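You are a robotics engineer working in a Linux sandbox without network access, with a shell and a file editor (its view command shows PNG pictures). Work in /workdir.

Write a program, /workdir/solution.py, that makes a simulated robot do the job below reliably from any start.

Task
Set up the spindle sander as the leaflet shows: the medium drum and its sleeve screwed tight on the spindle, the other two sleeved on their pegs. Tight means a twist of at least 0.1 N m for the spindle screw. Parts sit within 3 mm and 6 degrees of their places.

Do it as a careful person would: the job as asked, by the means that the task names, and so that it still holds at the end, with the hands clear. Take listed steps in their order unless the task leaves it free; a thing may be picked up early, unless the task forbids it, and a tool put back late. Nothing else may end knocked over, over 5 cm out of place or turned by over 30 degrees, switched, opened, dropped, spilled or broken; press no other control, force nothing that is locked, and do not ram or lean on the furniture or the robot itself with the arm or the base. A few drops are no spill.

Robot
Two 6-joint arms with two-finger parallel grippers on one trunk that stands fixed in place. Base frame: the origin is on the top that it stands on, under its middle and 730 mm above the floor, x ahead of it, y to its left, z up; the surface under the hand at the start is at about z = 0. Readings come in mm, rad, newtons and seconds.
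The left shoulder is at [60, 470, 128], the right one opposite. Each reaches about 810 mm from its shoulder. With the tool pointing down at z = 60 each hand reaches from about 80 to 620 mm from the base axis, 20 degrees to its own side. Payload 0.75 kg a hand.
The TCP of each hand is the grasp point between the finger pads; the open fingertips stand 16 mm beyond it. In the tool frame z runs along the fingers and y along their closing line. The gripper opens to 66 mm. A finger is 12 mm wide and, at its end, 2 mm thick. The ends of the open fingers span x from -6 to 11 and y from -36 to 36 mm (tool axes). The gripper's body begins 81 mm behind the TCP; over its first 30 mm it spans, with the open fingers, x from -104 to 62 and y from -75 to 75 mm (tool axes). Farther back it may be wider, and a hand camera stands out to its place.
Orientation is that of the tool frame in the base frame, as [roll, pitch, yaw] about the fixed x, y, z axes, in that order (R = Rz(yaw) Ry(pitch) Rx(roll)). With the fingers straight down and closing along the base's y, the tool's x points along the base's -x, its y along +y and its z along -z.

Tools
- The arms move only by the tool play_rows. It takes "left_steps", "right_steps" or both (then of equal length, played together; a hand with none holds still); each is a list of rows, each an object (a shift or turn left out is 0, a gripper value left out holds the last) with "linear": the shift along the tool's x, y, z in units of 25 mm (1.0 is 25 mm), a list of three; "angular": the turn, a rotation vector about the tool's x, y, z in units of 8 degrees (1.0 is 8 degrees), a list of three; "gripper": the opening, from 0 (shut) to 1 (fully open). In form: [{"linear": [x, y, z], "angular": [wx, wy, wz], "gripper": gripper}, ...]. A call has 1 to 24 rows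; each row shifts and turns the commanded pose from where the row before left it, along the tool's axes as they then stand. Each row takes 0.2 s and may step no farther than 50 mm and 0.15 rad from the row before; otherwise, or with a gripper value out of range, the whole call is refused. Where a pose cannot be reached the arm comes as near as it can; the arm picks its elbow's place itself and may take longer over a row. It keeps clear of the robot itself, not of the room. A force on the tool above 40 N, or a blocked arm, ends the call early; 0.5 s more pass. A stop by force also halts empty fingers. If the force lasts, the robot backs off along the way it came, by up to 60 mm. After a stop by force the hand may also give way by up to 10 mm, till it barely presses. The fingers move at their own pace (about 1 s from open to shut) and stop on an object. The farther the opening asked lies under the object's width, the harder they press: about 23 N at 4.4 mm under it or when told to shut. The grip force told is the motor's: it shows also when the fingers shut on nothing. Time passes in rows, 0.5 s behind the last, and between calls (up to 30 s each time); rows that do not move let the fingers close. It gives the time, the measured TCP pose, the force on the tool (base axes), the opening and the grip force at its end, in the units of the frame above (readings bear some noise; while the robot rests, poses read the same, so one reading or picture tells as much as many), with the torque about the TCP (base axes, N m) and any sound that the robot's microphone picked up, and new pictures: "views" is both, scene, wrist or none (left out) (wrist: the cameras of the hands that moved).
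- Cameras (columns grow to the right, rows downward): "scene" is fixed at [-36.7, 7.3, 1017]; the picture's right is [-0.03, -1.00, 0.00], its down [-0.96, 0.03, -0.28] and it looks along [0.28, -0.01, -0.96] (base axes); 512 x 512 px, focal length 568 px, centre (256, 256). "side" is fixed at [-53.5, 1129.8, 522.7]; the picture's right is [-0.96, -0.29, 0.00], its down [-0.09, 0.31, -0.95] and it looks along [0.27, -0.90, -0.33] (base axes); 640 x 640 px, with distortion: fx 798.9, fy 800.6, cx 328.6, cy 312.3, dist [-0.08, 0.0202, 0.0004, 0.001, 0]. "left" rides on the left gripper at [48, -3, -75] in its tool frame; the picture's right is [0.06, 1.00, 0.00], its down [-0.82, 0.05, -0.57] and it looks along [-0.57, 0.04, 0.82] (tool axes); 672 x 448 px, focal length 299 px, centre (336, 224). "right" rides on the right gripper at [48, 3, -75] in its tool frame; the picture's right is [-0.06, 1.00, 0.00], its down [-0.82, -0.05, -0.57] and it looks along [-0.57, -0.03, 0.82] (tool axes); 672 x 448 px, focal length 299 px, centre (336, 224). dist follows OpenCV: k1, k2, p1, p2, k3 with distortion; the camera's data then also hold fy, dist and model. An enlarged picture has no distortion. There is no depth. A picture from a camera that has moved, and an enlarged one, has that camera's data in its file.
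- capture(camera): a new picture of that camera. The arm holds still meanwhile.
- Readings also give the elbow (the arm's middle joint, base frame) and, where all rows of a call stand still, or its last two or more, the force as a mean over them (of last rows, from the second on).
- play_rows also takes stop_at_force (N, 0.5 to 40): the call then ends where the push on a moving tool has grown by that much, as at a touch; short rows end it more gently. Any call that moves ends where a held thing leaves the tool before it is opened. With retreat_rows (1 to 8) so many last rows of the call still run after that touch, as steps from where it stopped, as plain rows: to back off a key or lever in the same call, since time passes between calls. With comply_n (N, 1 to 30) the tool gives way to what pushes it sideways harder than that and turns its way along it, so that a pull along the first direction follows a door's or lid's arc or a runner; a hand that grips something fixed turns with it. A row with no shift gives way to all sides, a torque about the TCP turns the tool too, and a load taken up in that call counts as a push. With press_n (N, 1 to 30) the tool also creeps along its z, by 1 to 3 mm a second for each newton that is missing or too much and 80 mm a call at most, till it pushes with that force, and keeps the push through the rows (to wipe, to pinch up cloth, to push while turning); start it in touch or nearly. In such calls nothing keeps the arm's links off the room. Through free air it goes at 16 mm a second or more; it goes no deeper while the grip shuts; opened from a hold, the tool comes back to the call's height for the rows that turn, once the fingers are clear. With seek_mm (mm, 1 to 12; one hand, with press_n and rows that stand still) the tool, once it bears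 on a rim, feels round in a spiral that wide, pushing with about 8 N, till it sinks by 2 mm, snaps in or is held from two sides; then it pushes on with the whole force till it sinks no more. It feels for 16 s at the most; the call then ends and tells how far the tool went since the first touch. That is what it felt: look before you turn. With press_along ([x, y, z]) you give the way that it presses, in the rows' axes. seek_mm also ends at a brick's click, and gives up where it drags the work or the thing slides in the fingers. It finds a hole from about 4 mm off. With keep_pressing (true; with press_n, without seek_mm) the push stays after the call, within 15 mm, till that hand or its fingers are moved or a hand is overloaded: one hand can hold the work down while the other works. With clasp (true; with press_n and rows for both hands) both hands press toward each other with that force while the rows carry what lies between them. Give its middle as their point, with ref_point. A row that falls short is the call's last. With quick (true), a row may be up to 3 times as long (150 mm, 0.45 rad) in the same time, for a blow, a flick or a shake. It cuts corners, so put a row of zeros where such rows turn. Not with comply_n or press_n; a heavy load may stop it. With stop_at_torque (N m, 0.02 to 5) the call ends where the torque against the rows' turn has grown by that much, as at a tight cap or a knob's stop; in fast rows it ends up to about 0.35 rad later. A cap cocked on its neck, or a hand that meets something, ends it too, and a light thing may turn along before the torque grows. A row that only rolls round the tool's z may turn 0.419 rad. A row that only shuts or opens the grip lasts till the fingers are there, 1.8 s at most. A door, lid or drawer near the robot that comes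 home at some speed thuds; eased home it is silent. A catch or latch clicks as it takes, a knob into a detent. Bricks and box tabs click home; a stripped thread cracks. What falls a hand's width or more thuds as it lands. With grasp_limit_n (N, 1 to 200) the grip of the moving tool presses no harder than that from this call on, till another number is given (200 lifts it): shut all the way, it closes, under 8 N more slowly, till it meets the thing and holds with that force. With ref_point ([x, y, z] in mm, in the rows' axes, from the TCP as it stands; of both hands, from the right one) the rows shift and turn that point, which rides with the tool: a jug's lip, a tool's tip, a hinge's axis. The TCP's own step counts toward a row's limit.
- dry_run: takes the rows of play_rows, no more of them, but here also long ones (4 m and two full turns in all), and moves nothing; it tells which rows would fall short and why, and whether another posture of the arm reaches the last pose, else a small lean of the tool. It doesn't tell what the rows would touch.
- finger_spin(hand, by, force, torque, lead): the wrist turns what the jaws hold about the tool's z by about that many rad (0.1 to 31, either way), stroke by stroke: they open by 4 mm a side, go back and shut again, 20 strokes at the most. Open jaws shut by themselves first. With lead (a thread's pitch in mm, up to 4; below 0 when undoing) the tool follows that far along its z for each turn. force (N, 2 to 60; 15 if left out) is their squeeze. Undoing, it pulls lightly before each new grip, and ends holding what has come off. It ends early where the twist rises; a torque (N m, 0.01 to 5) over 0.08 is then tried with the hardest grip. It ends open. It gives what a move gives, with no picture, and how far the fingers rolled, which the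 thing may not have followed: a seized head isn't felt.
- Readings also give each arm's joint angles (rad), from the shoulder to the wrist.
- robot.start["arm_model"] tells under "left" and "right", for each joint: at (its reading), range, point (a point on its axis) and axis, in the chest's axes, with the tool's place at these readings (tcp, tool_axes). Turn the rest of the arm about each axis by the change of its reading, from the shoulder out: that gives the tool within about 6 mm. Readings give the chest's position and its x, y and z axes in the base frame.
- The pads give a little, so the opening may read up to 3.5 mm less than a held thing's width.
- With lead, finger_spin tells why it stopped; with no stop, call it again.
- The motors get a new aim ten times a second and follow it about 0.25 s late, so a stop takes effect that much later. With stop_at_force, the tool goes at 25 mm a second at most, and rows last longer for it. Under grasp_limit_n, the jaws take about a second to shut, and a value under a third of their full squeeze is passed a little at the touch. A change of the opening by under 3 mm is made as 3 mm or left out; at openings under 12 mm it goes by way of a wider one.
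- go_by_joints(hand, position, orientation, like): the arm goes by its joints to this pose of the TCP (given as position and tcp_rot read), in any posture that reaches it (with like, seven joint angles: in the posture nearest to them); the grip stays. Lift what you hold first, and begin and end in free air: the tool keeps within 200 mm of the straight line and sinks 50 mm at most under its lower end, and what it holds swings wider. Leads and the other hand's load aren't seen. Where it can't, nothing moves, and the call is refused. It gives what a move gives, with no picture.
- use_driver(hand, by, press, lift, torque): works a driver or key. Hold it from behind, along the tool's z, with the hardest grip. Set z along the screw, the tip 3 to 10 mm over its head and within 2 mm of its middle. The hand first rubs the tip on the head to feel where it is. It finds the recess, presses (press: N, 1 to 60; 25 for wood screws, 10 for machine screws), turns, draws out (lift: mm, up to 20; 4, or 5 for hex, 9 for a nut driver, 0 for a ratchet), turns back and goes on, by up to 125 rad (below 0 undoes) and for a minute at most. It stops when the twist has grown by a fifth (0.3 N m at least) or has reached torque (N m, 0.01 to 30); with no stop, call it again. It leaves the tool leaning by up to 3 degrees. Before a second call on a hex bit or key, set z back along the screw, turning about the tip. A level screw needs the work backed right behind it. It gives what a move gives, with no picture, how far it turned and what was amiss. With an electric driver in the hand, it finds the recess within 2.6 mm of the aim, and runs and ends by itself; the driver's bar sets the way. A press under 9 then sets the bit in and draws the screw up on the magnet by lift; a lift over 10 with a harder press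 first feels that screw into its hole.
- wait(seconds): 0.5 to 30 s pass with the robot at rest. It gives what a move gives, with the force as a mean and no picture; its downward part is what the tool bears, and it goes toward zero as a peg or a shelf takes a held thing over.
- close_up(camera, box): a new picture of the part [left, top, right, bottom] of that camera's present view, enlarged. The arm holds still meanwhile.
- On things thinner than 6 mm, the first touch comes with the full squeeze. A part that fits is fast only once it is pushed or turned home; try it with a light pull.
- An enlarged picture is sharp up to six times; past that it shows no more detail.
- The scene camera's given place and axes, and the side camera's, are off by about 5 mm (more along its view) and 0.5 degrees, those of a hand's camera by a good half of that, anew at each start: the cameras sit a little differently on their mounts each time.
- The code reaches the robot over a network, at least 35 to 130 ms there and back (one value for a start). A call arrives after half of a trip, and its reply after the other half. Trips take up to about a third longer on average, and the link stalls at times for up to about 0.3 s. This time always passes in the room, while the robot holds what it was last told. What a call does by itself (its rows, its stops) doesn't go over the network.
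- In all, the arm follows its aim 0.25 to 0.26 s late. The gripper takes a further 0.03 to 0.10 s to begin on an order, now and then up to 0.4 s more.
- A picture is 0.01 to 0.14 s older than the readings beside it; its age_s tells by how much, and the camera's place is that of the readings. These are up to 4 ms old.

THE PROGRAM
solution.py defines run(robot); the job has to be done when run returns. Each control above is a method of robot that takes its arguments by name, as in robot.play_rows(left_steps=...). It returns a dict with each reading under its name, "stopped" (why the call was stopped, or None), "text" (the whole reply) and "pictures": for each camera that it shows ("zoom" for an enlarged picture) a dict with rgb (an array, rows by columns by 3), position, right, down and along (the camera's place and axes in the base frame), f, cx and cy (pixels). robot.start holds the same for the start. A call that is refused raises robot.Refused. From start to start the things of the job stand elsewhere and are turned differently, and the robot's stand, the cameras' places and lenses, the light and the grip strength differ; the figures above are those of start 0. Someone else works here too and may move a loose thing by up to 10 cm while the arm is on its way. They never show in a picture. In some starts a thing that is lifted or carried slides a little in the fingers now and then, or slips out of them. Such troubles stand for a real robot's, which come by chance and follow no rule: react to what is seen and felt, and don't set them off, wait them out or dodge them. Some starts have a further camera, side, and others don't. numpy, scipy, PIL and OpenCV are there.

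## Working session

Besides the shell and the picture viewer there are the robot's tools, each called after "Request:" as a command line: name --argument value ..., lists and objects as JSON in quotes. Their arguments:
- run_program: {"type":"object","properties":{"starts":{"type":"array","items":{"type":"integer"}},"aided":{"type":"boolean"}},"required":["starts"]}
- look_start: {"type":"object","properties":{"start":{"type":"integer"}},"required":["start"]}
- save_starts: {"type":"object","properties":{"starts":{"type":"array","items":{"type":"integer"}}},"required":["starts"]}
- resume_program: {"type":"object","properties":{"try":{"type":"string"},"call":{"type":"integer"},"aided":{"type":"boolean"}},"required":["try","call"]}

Start 0 reads:
t: 0.0
left_position: [321.5, 146.4, 249.7]
left_tcp_rot: [3.126, -0.014, 3.136]
left_wrist_force: [0.4, 0.6, -0.6]
left_torque: [0.0, 0.05, 0.0]
left_grip_width: 65.9
left_gripper_force: 0.1
left_joint angles: [0.892, 0.22, 0.0, 1.213, 0.002, 1.731, 0.885]
left_elbow: [137.0, 373.9, 407.8]
right_position: [328.2, -127.3, 250.1]
right_tcp_rot: [-3.128, -0.011, -3.135]
right_wrist_force: [-0.4, 0.2, 0.1]
right_torque: [-0.03, 0.02, -0.01]
right_grip_width: 65.9
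right_gripper_force: 0.1
right_joint angles: [0.908, 0.291, 0.0, 1.108, 0.0, 1.761, 0.899]
right_elbow: [148.1, -357.1, 398.2]
chest position: [0.1, -0.1, 128.0]
chest axes: [[1.0, 0.0004, 0.0], [-0.0004, 1.0, 0.0], [0.0, 0.0, 1.0]]
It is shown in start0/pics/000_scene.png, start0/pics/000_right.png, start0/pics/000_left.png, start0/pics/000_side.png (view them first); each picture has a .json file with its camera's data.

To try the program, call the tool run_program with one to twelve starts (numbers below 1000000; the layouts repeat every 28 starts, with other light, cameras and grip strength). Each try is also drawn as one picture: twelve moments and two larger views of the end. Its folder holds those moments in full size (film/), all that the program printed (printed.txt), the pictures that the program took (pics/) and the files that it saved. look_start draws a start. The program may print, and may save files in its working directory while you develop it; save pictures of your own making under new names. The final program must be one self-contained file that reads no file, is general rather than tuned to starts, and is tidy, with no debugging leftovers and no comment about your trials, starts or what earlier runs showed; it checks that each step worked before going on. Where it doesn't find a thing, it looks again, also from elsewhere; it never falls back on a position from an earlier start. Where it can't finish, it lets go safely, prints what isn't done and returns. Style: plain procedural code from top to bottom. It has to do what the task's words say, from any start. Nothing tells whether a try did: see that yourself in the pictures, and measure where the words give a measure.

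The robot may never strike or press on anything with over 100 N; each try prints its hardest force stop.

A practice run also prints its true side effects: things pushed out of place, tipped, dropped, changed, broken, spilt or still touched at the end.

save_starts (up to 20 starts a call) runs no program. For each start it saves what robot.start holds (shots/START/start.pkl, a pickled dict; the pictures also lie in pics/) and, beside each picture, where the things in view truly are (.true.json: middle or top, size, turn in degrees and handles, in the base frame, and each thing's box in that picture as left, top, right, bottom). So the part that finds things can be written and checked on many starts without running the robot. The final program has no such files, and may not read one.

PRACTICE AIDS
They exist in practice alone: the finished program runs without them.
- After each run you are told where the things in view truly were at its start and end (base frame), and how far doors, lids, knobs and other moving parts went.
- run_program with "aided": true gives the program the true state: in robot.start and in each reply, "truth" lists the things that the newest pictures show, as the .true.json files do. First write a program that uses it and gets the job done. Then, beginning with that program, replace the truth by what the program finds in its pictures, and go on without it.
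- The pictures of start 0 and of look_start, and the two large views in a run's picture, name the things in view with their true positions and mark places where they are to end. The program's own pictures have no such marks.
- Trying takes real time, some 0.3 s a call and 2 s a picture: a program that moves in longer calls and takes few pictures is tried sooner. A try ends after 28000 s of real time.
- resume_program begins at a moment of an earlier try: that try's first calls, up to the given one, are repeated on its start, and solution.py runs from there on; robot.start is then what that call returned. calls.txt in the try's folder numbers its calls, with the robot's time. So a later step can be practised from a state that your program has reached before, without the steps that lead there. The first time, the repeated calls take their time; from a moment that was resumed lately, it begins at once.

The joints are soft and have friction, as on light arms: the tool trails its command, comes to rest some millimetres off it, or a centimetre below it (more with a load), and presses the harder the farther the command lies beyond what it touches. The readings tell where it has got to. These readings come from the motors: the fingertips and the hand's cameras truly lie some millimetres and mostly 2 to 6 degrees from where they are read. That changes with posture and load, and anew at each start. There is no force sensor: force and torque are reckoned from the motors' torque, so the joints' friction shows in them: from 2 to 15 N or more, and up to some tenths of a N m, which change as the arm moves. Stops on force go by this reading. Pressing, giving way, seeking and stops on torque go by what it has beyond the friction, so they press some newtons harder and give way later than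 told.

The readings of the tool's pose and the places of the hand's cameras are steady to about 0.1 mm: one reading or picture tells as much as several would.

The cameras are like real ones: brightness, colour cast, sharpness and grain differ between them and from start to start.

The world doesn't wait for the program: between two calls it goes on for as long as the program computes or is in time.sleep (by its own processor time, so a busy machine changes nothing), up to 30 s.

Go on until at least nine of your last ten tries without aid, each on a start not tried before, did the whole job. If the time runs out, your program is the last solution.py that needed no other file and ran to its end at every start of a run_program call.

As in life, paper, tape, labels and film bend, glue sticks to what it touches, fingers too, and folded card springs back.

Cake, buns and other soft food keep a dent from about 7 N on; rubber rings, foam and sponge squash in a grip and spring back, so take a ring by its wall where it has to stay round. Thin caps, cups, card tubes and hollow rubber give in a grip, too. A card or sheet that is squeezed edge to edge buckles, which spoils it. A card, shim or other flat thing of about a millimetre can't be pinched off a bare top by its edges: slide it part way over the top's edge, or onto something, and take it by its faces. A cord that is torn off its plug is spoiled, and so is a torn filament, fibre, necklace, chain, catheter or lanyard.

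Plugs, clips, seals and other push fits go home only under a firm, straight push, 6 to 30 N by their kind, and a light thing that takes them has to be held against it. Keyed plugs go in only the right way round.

```bash
cd /workdir; ls -laR . | head -50; for f in start0/pics/*.json; do echo $f; cat $f; echo; done; nproc; free -g; python3 -c "import cv2, scipy, numpy; print(cv2.__version__, scipy.__version__, numpy.__version__)"; pip list 2>/dev/null
```

```text
.:
total 16
drwxr-xr-x  4 agent agent 4096 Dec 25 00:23 .
drwxr-xr-x 22 root  root  4096 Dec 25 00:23 ..
drwxr-xr-x  2 agent agent 4096 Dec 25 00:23 pics
drwxr-xr-x  3 agent agent 4096 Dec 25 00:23 start0

./pics:
total 8
drwxr-xr-x 2 agent agent 4096 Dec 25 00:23 .
drwxr-xr-x 4 agent agent 4096 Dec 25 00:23 ..

./start0:
total 12
drwxr-xr-x 3 agent agent 4096 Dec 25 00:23 .
drwxr-xr-x 4 agent agent 4096 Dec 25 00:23 ..
drwxr-xr-x 2 agent agent 4096 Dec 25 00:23 pics

./start0/pics:
total 1540
drwxr-xr-x 2 agent agent   4096 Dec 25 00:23 .
drwxr-xr-x 3 agent agent   4096 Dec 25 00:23 ..
-rw-r--r-- 1 agent agent    195 Jan  1  1970 000_left.json
-rw-r--r-- 1 agent agent 361349 Jan  1  1970 000_left.png
-rw-r--r-- 1 agent agent    197 Jan  1  1970 000_right.json
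-rw-r--r-- 1 agent agent 338204 Jan  1  1970 000_right.png
-rw-r--r-- 1 agent agent    194 Jan  1  1970 000_scene.json
-rw-r--r-- 1 agent agent 360427 Jan  1  1970 000_scene.png
-rw-r--r-- 1 agent agent    271 Jan  1  1970 000_side.json
-rw-r--r-- 1 agent agent 484194 Jan  1  1970 000_side.png
start0/pics/000_left.json
{"position": [274.8, 141.7, 325.7], "right": [-0.0523, 0.9985, 0.0191], "down": [0.8256, 0.0325, 0.5634], "along": [0.5618, 0.0453, -0.8259], "f": 299.1, "cx": 336.0, "cy": 224.0, "age_s": 0.103}
start0/pics/000_right.json
{"position": [282.0, -124.9, 324.9], "right": [0.054, 0.9984, -0.0131], "down": [0.8236, -0.0371, 0.5661], "along": [0.5646, -0.0414, -0.8243], "f": 299.1, "cx": 336.0, "cy": 224.0, "age_s": 0.078}
start0/pics/000_scene.json
{"position": [-36.7, 7.3, 1017.0], "right": [-0.0276, -0.9996, 0.0], "down": [-0.9606, 0.0265, -0.2766], "along": [0.2765, -0.0076, -0.961], "f": 568.3, "cx": 256.0, "cy": 256.0, "age_s": 0.099}
start0/pics/000_side.json
{"position": [-53.5, 1129.8, 522.7], "right": [-0.957, -0.2902, 0.0], "down": [-0.0945, 0.3118, -0.9454], "along": [0.2744, -0.9048, -0.3258], "f": 798.9, "cx": 328.6, "cy": 312.3, "fy": 800.6, "dist": [-0.08, 0.0202, 0.0004, 0.001, 0], "model": "radial", "age_s": 0.092}
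2
               total        used        free      shared  buff/cache   available
Mem:               3           0           3           0           0           3
Swap:              0           0           0
4.12.0 1.16.1 2.3.5
```

View /workdir/start0/pics/000_scene.png

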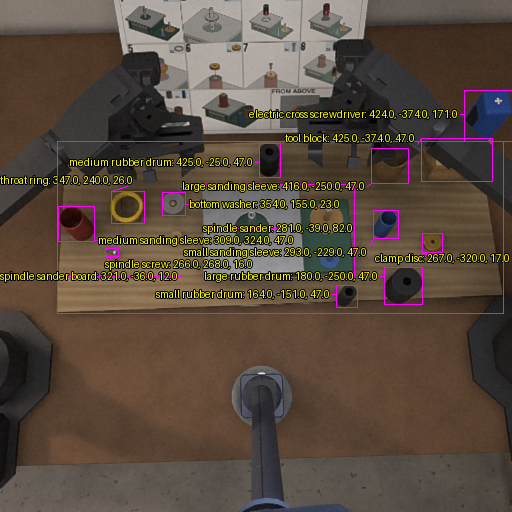

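View /workdir/start0/pics/000_right.png

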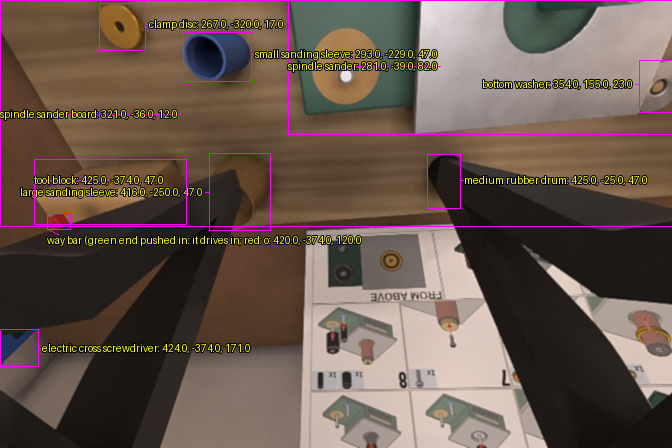

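View /workdir/start0/pics/000_left.png

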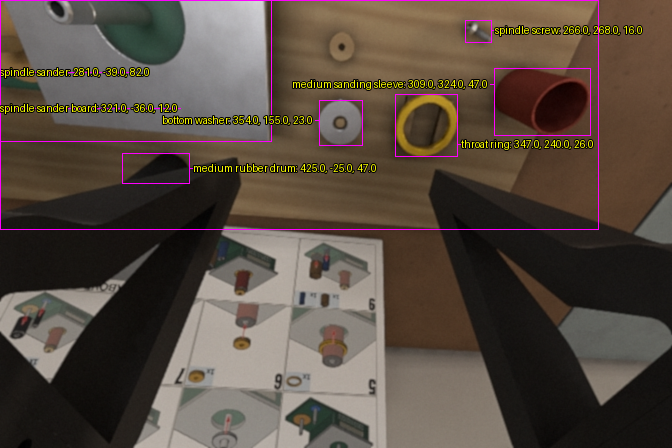

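View /workdir/start0/pics/000_side.png

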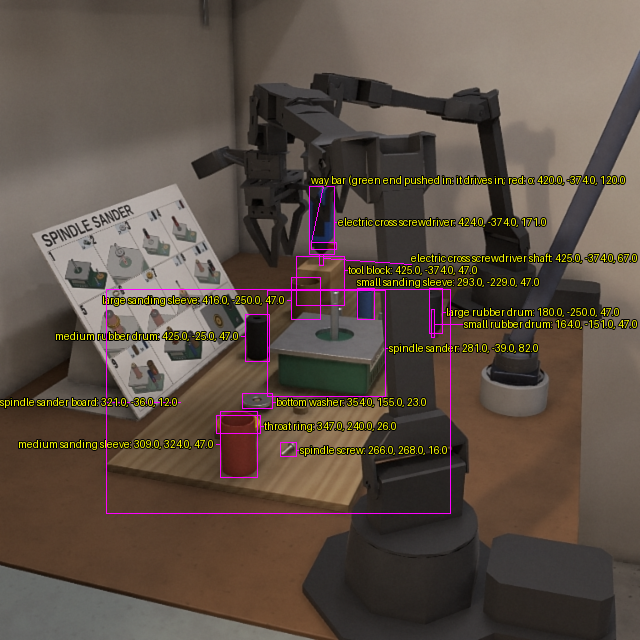

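Request:
save_starts --starts '[0,1,2,3,4,5,6,7,8,9,10,11,12,13]'

```text
shots/0: start.pkl, pics/000_scene.true.json, pics/000_right.true.json, pics/000_left.true.json, pics/000_side.true.json
shots/1: start.pkl, pics/000_scene.true.json, pics/000_right.true.json, pics/000_left.true.json, pics/000_side.true.json
shots/2: start.pkl, pics/000_scene.true.json, pics/000_right.true.json, pics/000_left.true.json, pics/000_side.true.json
shots/3: start.pkl, pics/000_scene.true.json, pics/000_right.true.json, pics/000_left.true.json, pics/000_side.true.json
shots/4: start.pkl, pics/000_scene.true.json, pics/000_right.true.json, pics/000_left.true.json, pics/000_side.true.json
shots/5: start.pkl, pics/000_scene.true.json, pics/000_right.true.json, pics/000_left.true.json, pics/000_side.true.json
shots/6: start.pkl, pics/000_scene.true.json, pics/000_right.true.json, pics/000_left.true.json, pics/000_side.true.json
shots/7: start.pkl, pics/000_scene.true.json, pics/000_right.true.json, pics/000_left.true.json, pics/000_side.true.json
shots/8: start.pkl, pics/000_scene.true.json, pics/000_right.true.json, pics/000_left.true.json, pics/000_side.true.json
shots/9: start.pkl, pics/000_scene.true.json, pics/000_right.true.json, pics/000_left.true.json, pics/000_side.true.json
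shots/10: start.pkl, pics/000_scene.true.json, pics/000_right.true.json, pics/000_left.true.json, pics/000_side.true.json
shots/11: start.pkl, pics/000_scene.true.json, pics/000_right.true.json, pics/000_left.true.json, pics/000_side.true.json
shots/12: start.pkl, pics/000_scene.true.json, pics/000_right.true.json, pics/000_left.true.json, pics/000_side.true.json
shots/13: start.pkl, pics/000_scene.true.json, pics/000_right.true.json, pics/000_left.true.json, pics/000_side.true.json
```

```bash
cd /workdir; ls -R shots | head -40; cat shots/0/pics/*scene*.true.json; which gcc g++ cc python3; python3 --version; python3 -c "import matplotlib"; python3 -c "import numba"; python3 -c "import torch"; python3 -c "import sklearn"
```

```text
shots:
0
1
10
11
12
13
2
3
4
5
6
7
8
9

shots/0:
pics
start.pkl

shots/0/pics:
000_left.json
000_left.png
000_left.true.json
000_right.json
000_right.png
000_right.true.json
000_scene.json
000_scene.png
000_scene.true.json
000_side.json
000_side.png
000_side.true.json

shots/1:
pics
start.pkl

shots/1/pics:
000_left.json
{"time_s": 0.0, "things": [{"name": "spindle sander", "centre": [281.0, -39.0, 82.0], "size": [265.0, 160.0, 140.0], "yaw": -89.0, "tilt": 0, "foot_top_z": [12.0, 152.0], "box": [203, 184, 354, 277]}, {"name": "bottom washer", "centre": [354.0, 155.0, 23.0], "size": [43.0, 43.0, 5.0], "yaw": -89.0, "tilt": 0, "foot_top_z": [20.0, 25.0], "box": [162, 192, 185, 215]}, {"name": "medium rubber drum", "centre": [425.0, -25.0, 47.0], "size": [38.0, 38.0, 70.0], "yaw": 12.0, "tilt": 0, "foot_top_z": [12.0, 82.0], "box": [259, 143, 280, 177]}, {"name": "medium sanding sleeve", "centre": [309.0, 324.0, 47.0], "size": [43.0, 43.0, 69.0], "yaw": -42.0, "tilt": 0, "foot_top_z": [12.0, 81.0], "box": [58, 206, 94, 241]}, {"name": "small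 rubber drum", "centre": [164.0, -151.0, 47.0], "size": [25.0, 25.0, 70.0], "yaw": 176.0, "tilt": 0, "foot_top_z": [12.0, 82.0], "box": [336, 285, 357, 307]}, {"name": "small sanding sleeve", "centre": [293.0, -229.0, 47.0], "size": [30.0, 30.0, 69.0], "yaw": 69.0, "tilt": 0, "foot_top_z": [12.0, 81.0], "box": [373, 210, 398, 238]}, {"name": "large rubber drum", "centre": [180.0, -250.0, 47.0], "size": [51.0, 51.0, 70.0], "yaw": 97.0, "tilt": 0, "foot_top_z": [12.0, 82.0], "box": [384, 267, 422, 304]}, {"name": "large sanding sleeve", "centre": [416.0, -250.0, 47.0], "size": [56.0, 56.0, 69.0], "yaw": -121.0, "tilt": 0, "foot_top_z": [12.0, 81.0], "box": [371, 148, 408, 183]}, {"name": "throat ring", "centre": [347.0, 240.0, 26.0], "size": [60.0, 60.0, 8.0], "yaw": -89.0, "tilt": 0, "foot_top_z": [22.0, 30.0], "box": [111, 191, 144, 223]}, {"name": "clamp disc", "centre": [267.0, -320.0, 17.0], "size": [34.0, 34.0, 9.0], "yaw": 31.0, "tilt": 0, "foot_top_z": [12.0, 21.0], "box": [422, 233, 442, 252]}, {"name": "spindle screw", "centre": [266.0, 268.0, 16.0], "size": [11.0, 11.0, 24.0], "yaw": 11.0, "tilt": 81, "foot_top_z": [8.0, 24.0], "box": [105, 248, 118, 256]}, {"name": "spindle sander board", "centre": [321.0, -36.0, 12.0], "size": [800.0, 320.0, 24.0], "yaw": -89.0, "tilt": 0, "foot_top_z": [0.0, 24.0], "box": [57, 141, 503, 313]}, {"name": "electric cross screwdriver", "centre": [424.0, -374.0, 171.0], "size": [42.0, 42.0, 134.0], "yaw": -89.0, "tilt": 0, "foot_top_z": [104.0, 238.0], "box": [464, 90, 512, 141]}, {"name": "way bar (green end pushed in: it drives in; red: o", "centre": [420.0, -374.0, 120.0], "moves": "slides", "axis": [-1.0, -0.01, -0.01], "now": 5.0, "shut_open": [-5.0, 5.0]}, {"name": "electric cross screwdriver shaft", "centre": [425.0, -374.0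, 67.0], "moves": "turns", "axis": [-0.01, 0.0, 1.0], "pivot": [425.0, -374.0, 18.0], "now": -0.0, "shut_open": [0.0, 360.0]}, {"name": "tool block", "centre": [425.0, -374.0, 47.0], "size": [105.0, 70.0, 70.0], "yaw": -89.0, "tilt": 0, "foot_top_z": [12.0, 82.0], "box": [421, 138, 492, 181]}]}/bin/python3
Python 3.13.15which: no gcc in (/usr/local/sbin:/usr/local/bin:/usr/sbin:/usr/bin:/sbin:/bin)
which: no g++ in (/usr/local/sbin:/usr/local/bin:/usr/sbin:/usr/bin:/sbin:/bin)
which: no cc in (/usr/local/sbin:/usr/local/bin:/usr/sbin:/usr/bin:/sbin:/bin)
Traceback (most recent call last):
  File "<string>", line 1, in <module>
    import matplotlib
ModuleNotFoundError: No module named 'matplotlib'
Traceback (most recent call last):
  File "<string>", line 1, in <module>
    import numba
ModuleNotFoundError: No module named 'numba'
Traceback (most recent call last):
  File "<string>", line 1, in <module>
    import torch
ModuleNotFoundError: No module named 'torch'
Traceback (most recent call last):
  File "<string>", line 1, in <module>
    import sklearn
ModuleNotFoundError: No module named 'sklearn'
```

Request:
save_starts --starts '[14,15,16,17,18,19,20,21,22,23,24,25,26,27]'

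```text
shots/14: start.pkl, pics/000_scene.true.json, pics/000_right.true.json, pics/000_left.true.json, pics/000_side.true.json
shots/15: start.pkl, pics/000_scene.true.json, pics/000_right.true.json, pics/000_left.true.json, pics/000_side.true.json
shots/16: start.pkl, pics/000_scene.true.json, pics/000_right.true.json, pics/000_left.true.json, pics/000_side.true.json
shots/17: start.pkl, pics/000_scene.true.json, pics/000_right.true.json, pics/000_left.true.json, pics/000_side.true.json
shots/18: start.pkl, pics/000_scene.true.json, pics/000_right.true.json, pics/000_left.true.json, pics/000_side.true.json
shots/19: start.pkl, pics/000_scene.true.json, pics/000_right.true.json, pics/000_left.true.json, pics/000_side.true.json
shots/20: start.pkl, pics/000_scene.true.json, pics/000_right.true.json, pics/000_left.true.json, pics/000_side.true.json
shots/21: start.pkl, pics/000_scene.true.json, pics/000_right.true.json, pics/000_left.true.json, pics/000_side.true.json
shots/22: start.pkl, pics/000_scene.true.json, pics/000_right.true.json, pics/000_left.true.json, pics/000_side.true.json
shots/23: start.pkl, pics/000_scene.true.json, pics/000_right.true.json, pics/000_left.true.json, pics/000_side.true.json
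shots/24: start.pkl, pics/000_scene.true.json, pics/000_right.true.json, pics/000_left.true.json, pics/000_side.true.json
shots/25: start.pkl, pics/000_scene.true.json, pics/000_right.true.json, pics/000_left.true.json, pics/000_side.true.json
shots/26: start.pkl, pics/000_scene.true.json, pics/000_right.true.json, pics/000_left.true.json, pics/000_side.true.json
shots/27: start.pkl, pics/000_scene.true.json, pics/000_right.true.json, pics/000_left.true.json, pics/000_side.true.json
```

```bash
cd /workdir; mkdir -p v; cat > insp.py <<'E'
import pickle, numpy as np, json
s=pickle.load(open('shots/0/start.pkl','rb'))
for k,v in s.items():
    if k=='pictures':
        for kk,vv in v.items(): print(kk,{a:(b.shape if a=='rgb' else b) for a,b in vv.items()})
    else: print(k,':',v)
E
python3 insp.py
cat > mont.py <<'E'
import pickle, numpy as np, cv2,sys
ims=[]
for i in range(12):
    s=pickle.load(open(f'shots/{i}/start.pkl','rb'))
    im=s['pictures']['scene']['rgb'][:384].copy()
    cv2.putText(im,str(i),(5,375),0,1,(255,255,255),2)
    ims.append(im)
m=np.vstack([np.hstack(ims[r*3:r*3+3]) for r in range(4)])
cv2.imwrite('v/m.png',m[...,::-1])
E
python3 mont.py
```

```text
stopped : None
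text : t: 0.0
left_position: [321.5, 146.4, 249.7]
left_tcp_rot: [3.126, -0.014, 3.136]
left_wrist_force: [0.4, 0.6, -0.6]
left_torque: [0.0, 0.05, 0.0]
left_grip_width: 65.9
left_gripper_force: 0.1
left_joint angles: [0.892, 0.22, 0.0, 1.213, 0.002, 1.731, 0.885]
left_elbow: [137.0, 373.9, 407.8]
right_position: [328.2, -127.3, 250.1]
right_tcp_rot: [-3.128, -0.011, -3.135]
right_wrist_force: [-0.4, 0.2, 0.1]
right_torque: [-0.03, 0.02, -0.01]
right_grip_width: 65.9
right_gripper_force: 0.1
right_joint angles: [0.908, 0.291, 0.0, 1.108, 0.0, 1.761, 0.899]
right_elbow: [148.1, -357.1, 398.2]
chest position: [0.1, -0.1, 128.0]
chest axes: [[1.0, 0.0004, 0.0], [-0.0004, 1.0, 0.0], [0.0, 0.0, 1.0]]
t : 0.0
left_position : [321.5, 146.4, 249.7]
left_tcp_rot : [3.126, -0.014, 3.136]
left_wrist_force : [0.4, 0.6, -0.6]
left_torque : [0.0, 0.05, 0.0]
left_grip_width : 65.9
left_gripper_force : 0.1
left_joint angles : [0.892, 0.22, 0.0, 1.213, 0.002, 1.731, 0.885]
left_elbow : [137.0, 373.9, 407.8]
right_position : [328.2, -127.3, 250.1]
right_tcp_rot : [-3.128, -0.011, -3.135]
right_wrist_force : [-0.4, 0.2, 0.1]
right_torque : [-0.03, 0.02, -0.01]
right_grip_width : 65.9
right_gripper_force : 0.1
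right_joint angles : [0.908, 0.291, 0.0, 1.108, 0.0, 1.761, 0.899]
right_elbow : [148.1, -357.1, 398.2]
chest position : [0.1, -0.1, 128.0]
chest axes : [[1.0, 0.0004, 0.0], [-0.0004, 1.0, 0.0], [0.0, 0.0, 1.0]]
scene {'position': array([ -36.7,    7.3, 1017. ]), 'right': array([-0.0276, -0.9996,  0.    ]), 'down': array([-0.9606,  0.0265, -0.2766]), 'along': array([ 0.2765, -0.0076, -0.961 ]), 'f': 568.3, 'cx': 256.0, 'cy': 256.0, 'age_s': 0.099, 'rgb': (512, 512, 3)}
right {'position': array([ 282. , -124.9,  324.9]), 'right': array([ 0.054 ,  0.9984, -0.0131]), 'down': array([ 0.8236, -0.0371,  0.5661]), 'along': array([ 0.5646, -0.0414, -0.8243]), 'f': 299.1, 'cx': 336.0, 'cy': 224.0, 'age_s': 0.078, 'rgb': (448, 672, 3)}
left {'position': array([274.8, 141.7, 325.7]), 'right': array([-0.0523,  0.9985,  0.0191]), 'down': array([0.8256, 0.0325, 0.5634]), 'along': array([ 0.5618,  0.0453, -0.8259]), 'f': 299.1, 'cx': 336.0, 'cy': 224.0, 'age_s': 0.103, 'rgb': (448, 672, 3)}
side {'position': array([ -53.5, 1129.8,  522.7]), 'right': array([-0.957 , -0.2902,  0.    ]), 'down': array([-0.0945,  0.3118, -0.9454]), 'along': array([ 0.2744, -0.9048, -0.3258]), 'f': 798.9, 'cx': 328.6, 'cy': 312.3, 'fy': 800.6, 'dist': array([-0.08  ,  0.0202,  0.0004,  0.001 ,  0.    ]), 'model': 'radial', 'age_s': 0.092, 'rgb': (640, 640, 3)}
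arm_model : {'left': {'at': [0.89099, 0.21956, 0.0, 1.21248, 0.00122, 1.73189, 0.88471], 'range': [[-3.05433, 3.05433], [-1.81514, 1.22173], [0.0, 0.0], [0.03491, 3.10669], [-3.05433, 3.05433], [-1.8326, 2.19911], [-3.05433, 3.05433]], 'point': [[60.0, 470.0, -48.0], [60.0, 470.0, 0.0], [60.0, 470.0, 0.0], [137.6, 374.0, 279.9], [262.1, 219.9, 307.6], [324.4, 142.9, 321.4], [322.8, 144.7, 216.7]], 'axis': [[0.0, 0.0, -1.0], [0.7777, 0.6286, 0.0], [0.0, 0.0, 0.0], [0.7777, 0.6286, 0.0], [-0.6225, 0.7702, -0.1385], [0.7778, 0.6285, -0.0012], [0.0149, -0.0166, 0.9998]], 'slides': [False, False, False, False, False, False, False], 'tcp': [321.5, 146.2, 121.7], 'tool_axes': [[-0.9999, 0.0055, 0.0142], [0.0058, 0.9998, 0.0165], [-0.0141, 0.0166, -0.9998]]}, 'right': {'at': [0.90687, 0.29112, 0.0, 1.10794, 0.00052, 1.76104, 0.89884], 'range': [[-3.05433, 3.05433], [-1.81514, 1.22173], [0.0, 0.0], [0.03491, 3.10669], [-3.05433, 3.05433], [-1.8326, 2.19911], [-3.05433, 3.05433]], 'point': [[60.0, -470.0, -48.0], [60.0, -470.0, 0.0], [60.0, -470.0, 0.0], [148.2, -357.3, 270.3], [269.6, -202.1, 304.5], [330.3, -124.5, 321.6], [329.1, -126.0, 216.9]], 'axis': [[0.0, 0.0, 1.0], [-0.7876, 0.6162, 0.0], [0.0, 0.0, 0.0], [-0.7876, 0.6162, 0.0], [0.6071, 0.776, 0.171], [-0.7877, 0.6161, 0.0005], [-0.0118, -0.0142, -0.9998]], 'slides': [False, False, False, False, False, False, False], 'tcp': [328.1, -127.3, 121.9], 'tool_axes': [[-0.9999, -0.0072, 0.0111], [-0.0074, 0.9999, -0.0141], [-0.011, -0.0142, -0.9998]]}}
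```

View /workdir/v/m.png

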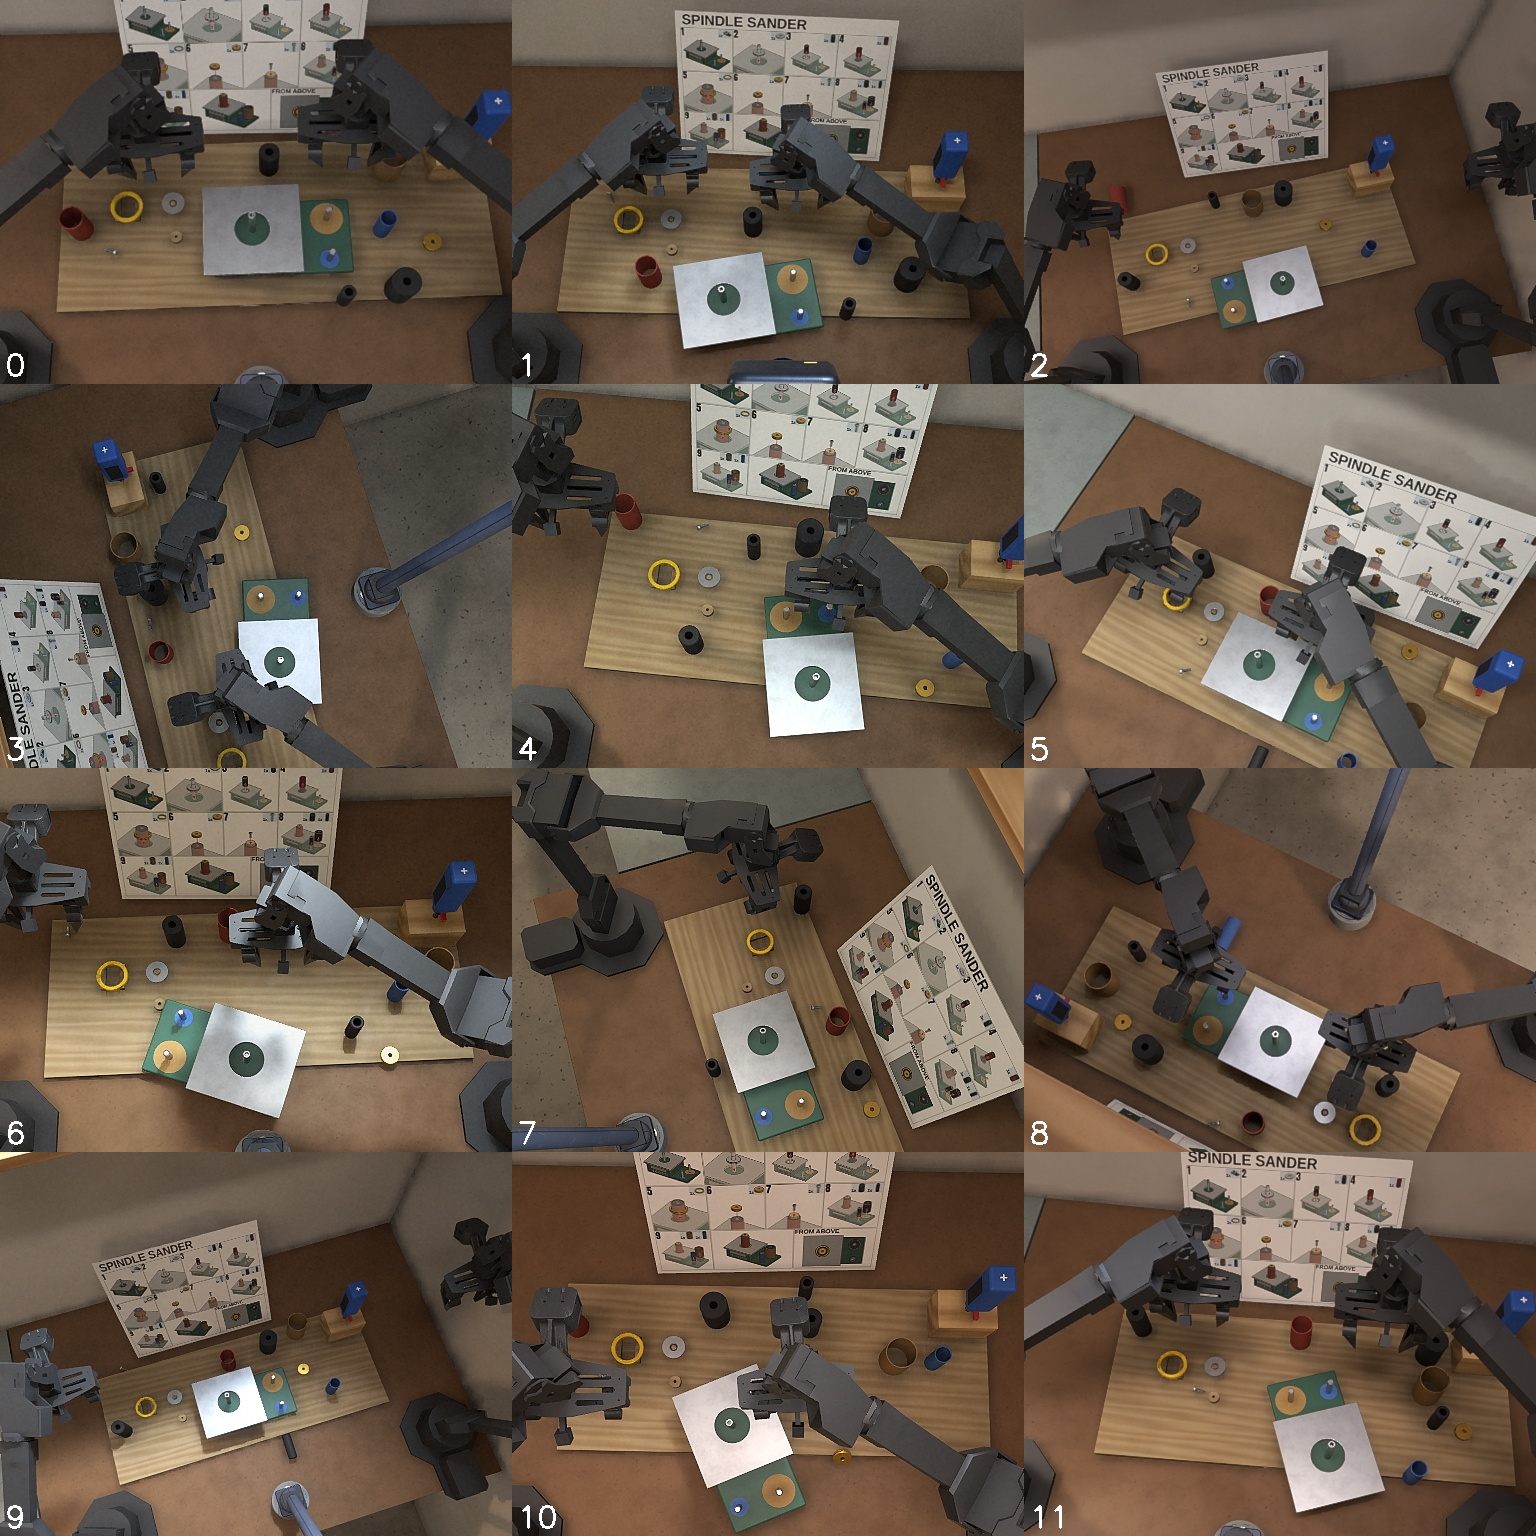

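```bash
cd /workdir; cat > tab.py <<'E'
import json,glob,pickle,numpy as np
short={'spindle sander':'san','bottom washer':'wash','medium rubber drum':'mD','medium sanding sleeve':'mS','small rubber drum':'sD','small sanding sleeve':'sS','large rubber drum':'lD','large sanding sleeve':'lS','throat ring':'ring','clamp disc':'disc','spindle screw':'scr','spindle sander board':'board','electric cross screwdriver':'drv','tool block':'blk'}
def truth(i,root='shots'):
    T={}
    for f in glob.glob(f'{root}/{i}/pics/*.true.json'):
        for t in json.load(open(f))['things']: T[t['name']]=t
    return T
if __name__=='__main__':
  for i in range(28):
    T=truth(i); s=pickle.load(open(f'shots/{i}/start.pkl','rb'))
    o=[]
    for n,k in short.items():
        if n in T:
            t=T[n]; c=[int(x) for x in t['centre']]
            e=f"{k}{c[0]},{c[1]},{c[2]}"
            if k in('san','board','drv','scr') or t.get('tilt',0)>5: e+=f"y{int(t['yaw'])}"
            if t.get('tilt',0)>5: e+=f"T{t['tilt']}"
            o.append(e)
        else: o.append(k+'?')
    print(i,' '.join(o), [n for n in T if n not in short and 'way bar' not in n and 'shaft' not in n])
    p=s['pictures']['scene']
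    print('    cam',p['position'],p['along'].round(2),p['f'],'side' in s['pictures'],'L',s['left_position'],'R',s['right_position'], [t['now'] for n,t in T.items() if 'way bar' in n])
E
python3 tab.py
```

```text
0 san281,-39,82y-89 wash354,155,23 mD425,-25,47 mS309,324,47 sD164,-151,47 sS293,-229,47 lD180,-250,47 lS416,-250,47 ring347,240,26 disc267,-320,17 scr266,268,16y11T81 board321,-36,12y-89 drv424,-374,171y-89 blk425,-374,47 []
    cam [ -36.7    7.3 1017. ] [ 0.28 -0.01 -0.96] 568.3 True L [321.5, 146.4, 249.7] R [328.2, -127.3, 250.1] [5.0]
1 san179,50,80y-80 wash358,212,23 mD342,46,47 mS234,245,47 sD164,-136,47 sS283,-169,47 lD234,-257,47 lS357,-213,47 ring354,297,26 disc421,18,17 scr410,339,16y-92T81 board322,22,12y-90 drv419,-318,171y-90 blk420,-318,47 ['spindle sander leaflet']
    cam [-239.6   15.7 1319.2] [ 0.38  0.01 -0.93] 703.4 True L [298.8, 190.3, 283.6] R [285.8, -30.4, 249.1] [5.0]
2 san208,17,80y96 wash368,205,23 mD288,362,47 mS533,383,21y-87T90 sD478,116,47 sS274,-272,47 lD466,-74,47 lS451,13,47 ring356,289,26 disc369,-177,17 scr212,220,16y129T81 board348,13,12y-85 drv474,-318,171y-85 blk475,-318,47 []
    cam [-8.0000e-01  1.7000e+00  1.1356e+03] [ 0.26 -0.04 -0.96] 429.4 True L [346.3, 342.8, 252.2] R [300.2, -469.8, 324.1] [5.0]
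3 san227,38,82y-105 wash393,162,23 mD484,331,47 mS463,-9,47 sD370,-353,47 sS337,-158,47 lD442,-134,47 lS470,-237,47 ring391,247,26 disc231,-207,17 scr472,-77,16y20T81 board351,-26,12y-92 drv436,-370,171y-92 blk437,-370,47 []
    cam [ 298.   167.9 1418.3] [-0.03 -0.1  -0.99] 674.3 True L [324.7, 138.6, 250.5] R [340.3, -89.4, 249.5] [5.0]
4 san248,-7,80y10 wash398,193,23 mD265,207,47 mS506,361,47 sD457,113,47 sS281,-271,47 lD485,10,47 lS413,-218,47 ring394,278,26 disc224,-224,17 scr506,218,16y3T81 board362,3,12y-90 drv459,-337,171y-90 blk460,-337,47 []
    cam [  28.2   52.2 1035.6] [ 0.25  0.02 -0.97] 565.6 True L [350.4, 346.3, 310.2] R [286.6, -26.5, 249.6] [5.0]
5 san296,-50,82y-90 wash370,143,23 mD448,207,47 mS433,43,47 sD131,-75,13y-89T90 sS206,-228,47 lD470,-140,47 lS331,-300,47 ring364,228,26 disc469,-257,17 scr234,138,16y-113T81 board336,-47,12y-90 drv437,-386,171y-90 blk? ['spindle sander leaflet']
    cam [  92.3 -148.1 1029.3] [ 0.27  0.13 -0.95] 512.4 True L [307.3, 175.1, 250.2] R [336.2, -103.4, 248.6] [5.0]
6 san184,66,82y70T6 wash360,187,23 mD431,151,47 mS440,45,47 sD228,-177,47 sS299,-267,47 lD427,-86,47 lS338,-339,47 ring354,272,26 disc179,-244,17 scr455,364,16y61T81 board327,-2,12y-90 drv430,-342,171y-90 blk? ['spindle sander leaflet']
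    cam [ -59.7   21.4 1076.5] [ 0.29 -0.01 -0.96] 588.7 True L [333.6, 295.9, 297.2] R [284.6, -37.2, 249.2] [5.0]
7 san291,53,82y-90 wash366,245,23 mD479,388,47 mS453,98,47 sD180,86,47 sS354,-286,47 lD447,-21,47 lS279,-182,47 ring361,330,26 disc459,-92,17 scr429,150,16y49T81 board331,55,12y-90 drv430,-284,171y-90 blk431,-285,47 []
    cam [ 206.5 -173.9 1130. ] [ 0.09  0.28 -0.96] 541.5 True L [342.0, 320.1, 250.9] R [300.4, -470.0, 324.2] [5.0]
8 san343,-47,82y-89 wash414,146,23 mD315,231,47 mS498,34,47 sD301,-339,47 sS175,-201,15y91T90 lD467,-218,47 lS386,-371,47 ring408,231,26 disc440,-299,17 scr534,-38,16y4T81 board383,-44,12y-89 drv487,-382,171y-89 blk488,-383,47 []
    cam [ 557.7  115.3 1365.3] [-0.18 -0.09 -0.98] 679.8 True L [319.2, 152.0, 249.5] R [319.7, -148.0, 249.6] [5.0]
9 san298,33,82y-90 wash373,225,23 mD320,384,47 mS425,48,47 sD140,-46,13y90T90 sS262,-213,47 lD444,-79,47 lS466,-174,47 ring368,310,26 disc344,-157,17 scr508,350,4y-69T81 board? drv437,-305,171y-90 blk438,-305,47 []
    cam [  23.7   81.6 1088.6] [ 0.22 -0.07 -0.97] 383.2 True L [319.4, 376.2, 332.0] R [300.5, -470.3, 324.1] [5.0]
10 san229,40,79y-157 wash423,176,23 mD466,-77,47 mS462,361,47 sD532,-68,47 sS405,-309,47 lD487,98,47 lS407,-236,47 ring418,261,26 disc225,-141,15y-168T46 scr363,305,16y156T81 board388,-14,12y-90 drv487,-354,171y-90 blk? ['spindle sander leaflet']
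    cam [ 167.3   -7.4 1045.7] [ 0.13  0.   -0.99] 563.4 True L [268.9, 231.4, 328.0] R [284.5, -37.2, 249.9] [5.0]
11 san220,-119,80y21 wash350,100,23 mD422,264,47 mS434,-64,47 sD281,-339,47 sS170,-298,47 lD430,-325,47 lS346,-324,47 ring342,185,26 disc271,-398,17 scr298,125,16y-161T81 board322,-91,12y-88 drv432,-427,171y-88 blk? ['spindle sander leaflet']
    cam [-98.1 -74.1 994.6] [ 0.36  0.04 -0.93] 537.7 True L [334.7, 112.7, 249.8] R [304.1, -180.0, 275.3] [5.0]
12 san326,-31,82y-90 wash402,161,23 mD266,170,47 mS476,39,47 sD397,-267,47 sS307,-241,47 lD253,-308,47 lS483,-188,47 ring398,246,26 disc326,-333,17 scr340,288,16y-168T81 board366,-29,12y-90 drv463,-369,171y-90 blk464,-370,47 []
    cam [ 522.8   18.6 1044.1] [-0.29 -0.06 -0.96] 569.0 True L [306.2, 177.4, 250.8] R [272.0, -95.6, 278.4] [5.0]
13 san216,-83,80y95 wash409,149,23 mD530,281,47 mS467,77,47 sD503,-1,47 sS218,-285,47 lD439,-139,47 lS317,-341,47 ring409,234,26 disc360,-268,17 scr406,-53,16y-135T81 board362,-39,12y-94 drv439,-384,171y-94 blk440,-384,47 []
    cam [-151.7  195.1 1336.6] [ 0.39 -0.13 -0.91] 703.4 True L [307.6, 174.1, 251.7] R [337.4, -99.4, 249.7] [5.0]
14 san343,-83,82y-90 wash420,109,23 mD520,-66,47 mS504,286,47 sD348,-266,47 sS265,-267,47 lD304,-338,47 lS450,-299,47 ring415,194,26 disc218,-149,14y-115T37 scr333,141,16y-89T81 board383,-81,12y-90 drv480,-422,171y-90 blk481,-422,47 []
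    cam [ 579.6 -413.9 1312.1] [-0.17  0.3  -0.94] 703.4 True L [274.9, 87.5, 271.3] R [312.9, -163.0, 250.8] [5.0]
15 san183,51,80y-90 wash350,193,23 mD410,63,47 mS212,239,47 sD316,-79,47 sS190,-256,47 lD405,-200,47 lS265,-259,47 ring344,278,26 disc208,-163,17 scr305,348,16y18T81 board316,2,12y-90 drv417,-337,171y-90 blk? ['spindle sander leaflet']
    cam [ -72.6  210.1 1413. ] [ 0.27 -0.14 -0.95] 703.4 True L [329.9, 257.0, 252.4] R [346.0, -63.3, 249.5] [5.0]
16 san189,-46,80y-85 wash349,113,23 mD396,288,47 mS450,91,47 sD163,-231,47 sS341,-267,47 lD440,-282,47 lS423,-45,47 ring342,198,26 disc352,-410,17 scr414,-217,16y1T81 board318,-78,12y-89 drv424,-415,171y-89 blk425,-415,47 []
    cam [ 491.7  170.1 1022.4] [-0.23 -0.22 -0.95] 543.3 True L [332.5, 118.7, 250.3] R [318.1, -151.9, 250.3] [5.0]
17 san351,30,82y-90 wash426,222,23 mD319,326,47 mS516,62,47 sD184,-7,13y-90T90 sS399,-315,47 lD421,-147,47 lS312,-230,47 ring420,307,26 disc226,-142,14y-79T37 scr490,268,16y123T81 board391,32,12y-90 drv490,-307,171y-90 blk491,-308,47 []
    cam [  31.4   32.4 1376. ] [ 0.24  0.   -0.97] 703.4 True L [330.4, 256.1, 250.4] R [286.5, -21.1, 248.6] [5.0]
18 san249,-44,82y129 wash400,167,23 mD499,121,47 mS407,347,47 sD214,-235,47 sS445,19,47 lD307,-316,47 lS496,-228,47 ring394,252,26 disc482,-86,17 scr432,-87,16y-85T81 board368,-24,12y-89 drv471,-362,171y-89 blk472,-362,47 []
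    cam [ 479.6   16.2 1412.5] [-0.16 -0.02 -0.99] 703.4 True L [346.6, 67.6, 250.0] R [299.3, -188.7, 286.2] [5.0]
19 san253,-100,80y-4 wash374,152,23 mD282,122,47 mS367,78,47 sD370,-233,47 sS454,-80,47 lD475,50,47 lS448,-164,47 ring370,238,26 disc297,-280,17 scr285,69,16y83T81 board337,-37,12y-91 drv433,-378,171y-91 blk434,-378,47 []
    cam [-211.6  -29.7 1279.5] [ 0.39  0.03 -0.92] 703.4 True L [324.3, 140.1, 250.3] R [321.7, -143.4, 250.7] [5.0]
20 san389,21,82y-179 wash391,175,23 mD510,333,47 mS433,333,47 sD361,-320,47 sS223,-254,47 lD327,-105,47 lS443,-226,47 ring385,260,26 disc218,-108,17 scr489,175,16y26T81 board358,-15,12y-89 drv461,-353,171y-89 blk? ['spindle sander leaflet']
    cam [ 489.5  262.3 1003.8] [-0.11 -0.22 -0.97] 549.5 True L [314.4, 161.9, 250.8] R [339.7, -91.9, 250.4] [5.0]
21 san162,-67,79y-105T7 wash366,107,23 mD289,159,47 mS440,240,47 sD387,-119,47 sS367,-359,47 lD407,-182,47 lS319,-287,47 ring360,192,26 disc212,-282,17 scr459,-88,16y-47T81 board333,-84,12y-89 drv437,-422,171y-89 blk438,-423,47 []
    cam [ -12.9  -39.5 1028.1] [ 0.25 -0.   -0.97] 589.6 True L [341.3, 89.9, 249.9] R [302.0, -183.6, 252.0] [5.0]
22 san286,-36,82y-89 wash356,158,23 mD523,319,19y91T90 mS263,245,47 sD123,-126,13y-89T90 sS338,-241,47 lD248,-322,47 lS412,-254,47 ring349,243,26 disc175,-264,17 scr233,191,16y-87T81 board326,-33,12y-89 drv433,-370,171y-89 blk? ['spindle sander leaflet']
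    cam [-138.9  202.9 1350.7] [ 0.34 -0.18 -0.92] 587.3 True L [304.0, 182.0, 296.1] R [341.6, -83.1, 248.6] [5.0]
23 san217,-97,82y73T6 wash395,204,23 mD298,196,47 mS375,385,47 sD458,51,47 sS397,-319,47 lD423,121,47 lS421,-220,47 ring389,289,26 disc466,-6,17 scr350,85,16y15T81 board364,14,12y-89 drv468,-324,171y-89 blk470,-324,47 []
    cam [-158.2   70.8 1350.3] [ 0.34 -0.02 -0.94] 703.4 True L [299.0, 190.9, 297.5] R [339.5, -93.7, 249.5] [5.0]
24 san325,-75,82y-87 wash389,121,23 mD288,216,47 mS503,241,47 sD355,-328,47 sS510,-47,47 lD388,-417,47 lS479,-216,47 ring379,206,26 disc283,-342,17 scr214,-15,16y-136T81 board365,-70,12y-87 drv484,-404,171y-87 blk485,-404,47 []
    cam [ 445.9  -46.1 1060.5] [-0.14 -0.03 -0.99] 434.6 True L [283.1, 56.7, 272.5] R [295.2, -193.7, 272.8] [5.0]
25 san221,-29,82y109 wash393,198,23 mD378,380,47 mS505,363,47 sD432,-78,47 sS570,-266,15y-92T90 lD445,59,47 lS419,-175,47 ring390,283,26 disc331,-294,17 scr522,-60,4y24T81 board355,9,12y-91 drv448,-333,171y-91 blk449,-333,47 []
    cam [ 482.6   39.  1114.2] [-0.15  0.06 -0.99] 531.1 True L [284.4, 210.7, 294.3] R [337.3, -98.9, 250.2] [5.0]
26 san212,-246,82y108 wash372,177,23 mD450,342,47 mS311,128,47 sD375,31,47 sS454,3,47 lD380,-163,47 lS463,-230,47 ring364,262,26 disc433,-54,17 scr294,230,16y144T81 board345,-14,12y-88 drv457,-350,171y-88 blk458,-350,47 []
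    cam [-168.5   83.9 1351.6] [ 0.38 -0.08 -0.92] 615.6 True L [320.0, 149.5, 250.7] R [325.2, -136.1, 250.6] [5.0]
27 san228,-10,80y176 wash370,180,23 mD441,233,47 mS225,180,47 sD254,-278,47 sS379,-127,47 lD484,-228,47 lS423,3,47 ring357,264,26 disc299,-148,17 scr419,291,16y77T81 board352,-12,12y-85 drv482,-341,171y-85 blk483,-342,47 ['spindle sander leaflet']
    cam [ 393.6   54.5 1073.5] [-0.08 -0.07 -0.99] 482.7 True L [319.3, 152.1, 251.2] R [338.7, -95.5, 250.3] []
```

```bash
cd /workdir; cat > mont.py <<'E'
import pickle, numpy as np, cv2,sys
ims=[]
for i in range(12,28):
    s=pickle.load(open(f'shots/{i}/start.pkl','rb'))
    im=s['pictures']['scene']['rgb'].copy()
    cv2.putText(im,str(i),(5,505),0,1,(255,255,255),2)
    ims.append(cv2.resize(im,(440,440),interpolation=cv2.INTER_AREA))
m=np.vstack([np.hstack(ims[r*4:r*4+4]) for r in range(4)])
cv2.imwrite('v/m.png',m[...,::-1])
E
python3 mont.py
cat > solution.py <<'E'
import numpy as np, cv2
def run(robot):
    r=robot.close_up(camera='scene',box=[130,40,310,190])
    print(r['text'])
    z=r['pictures']['zoom']; print({k:(v.shape if k=='rgb' else v) for k,v in z.items()})
    r=robot.close_up(camera='scene',box=[135,55,225,120])
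    r=robot.close_up(camera='scene',box=[220,45,310,120])
    r=robot.close_up(camera='scene',box=[140,110,230,185])
    r=robot.close_up(camera='scene',box=[220,100,310,180])
    r=robot.close_up(camera='scene',box=[180,240,310,370])
    r=robot.close_up(camera='scene',box=[100,220,200,320])
    print(dir(robot))
E
```

```text
(no output)
```

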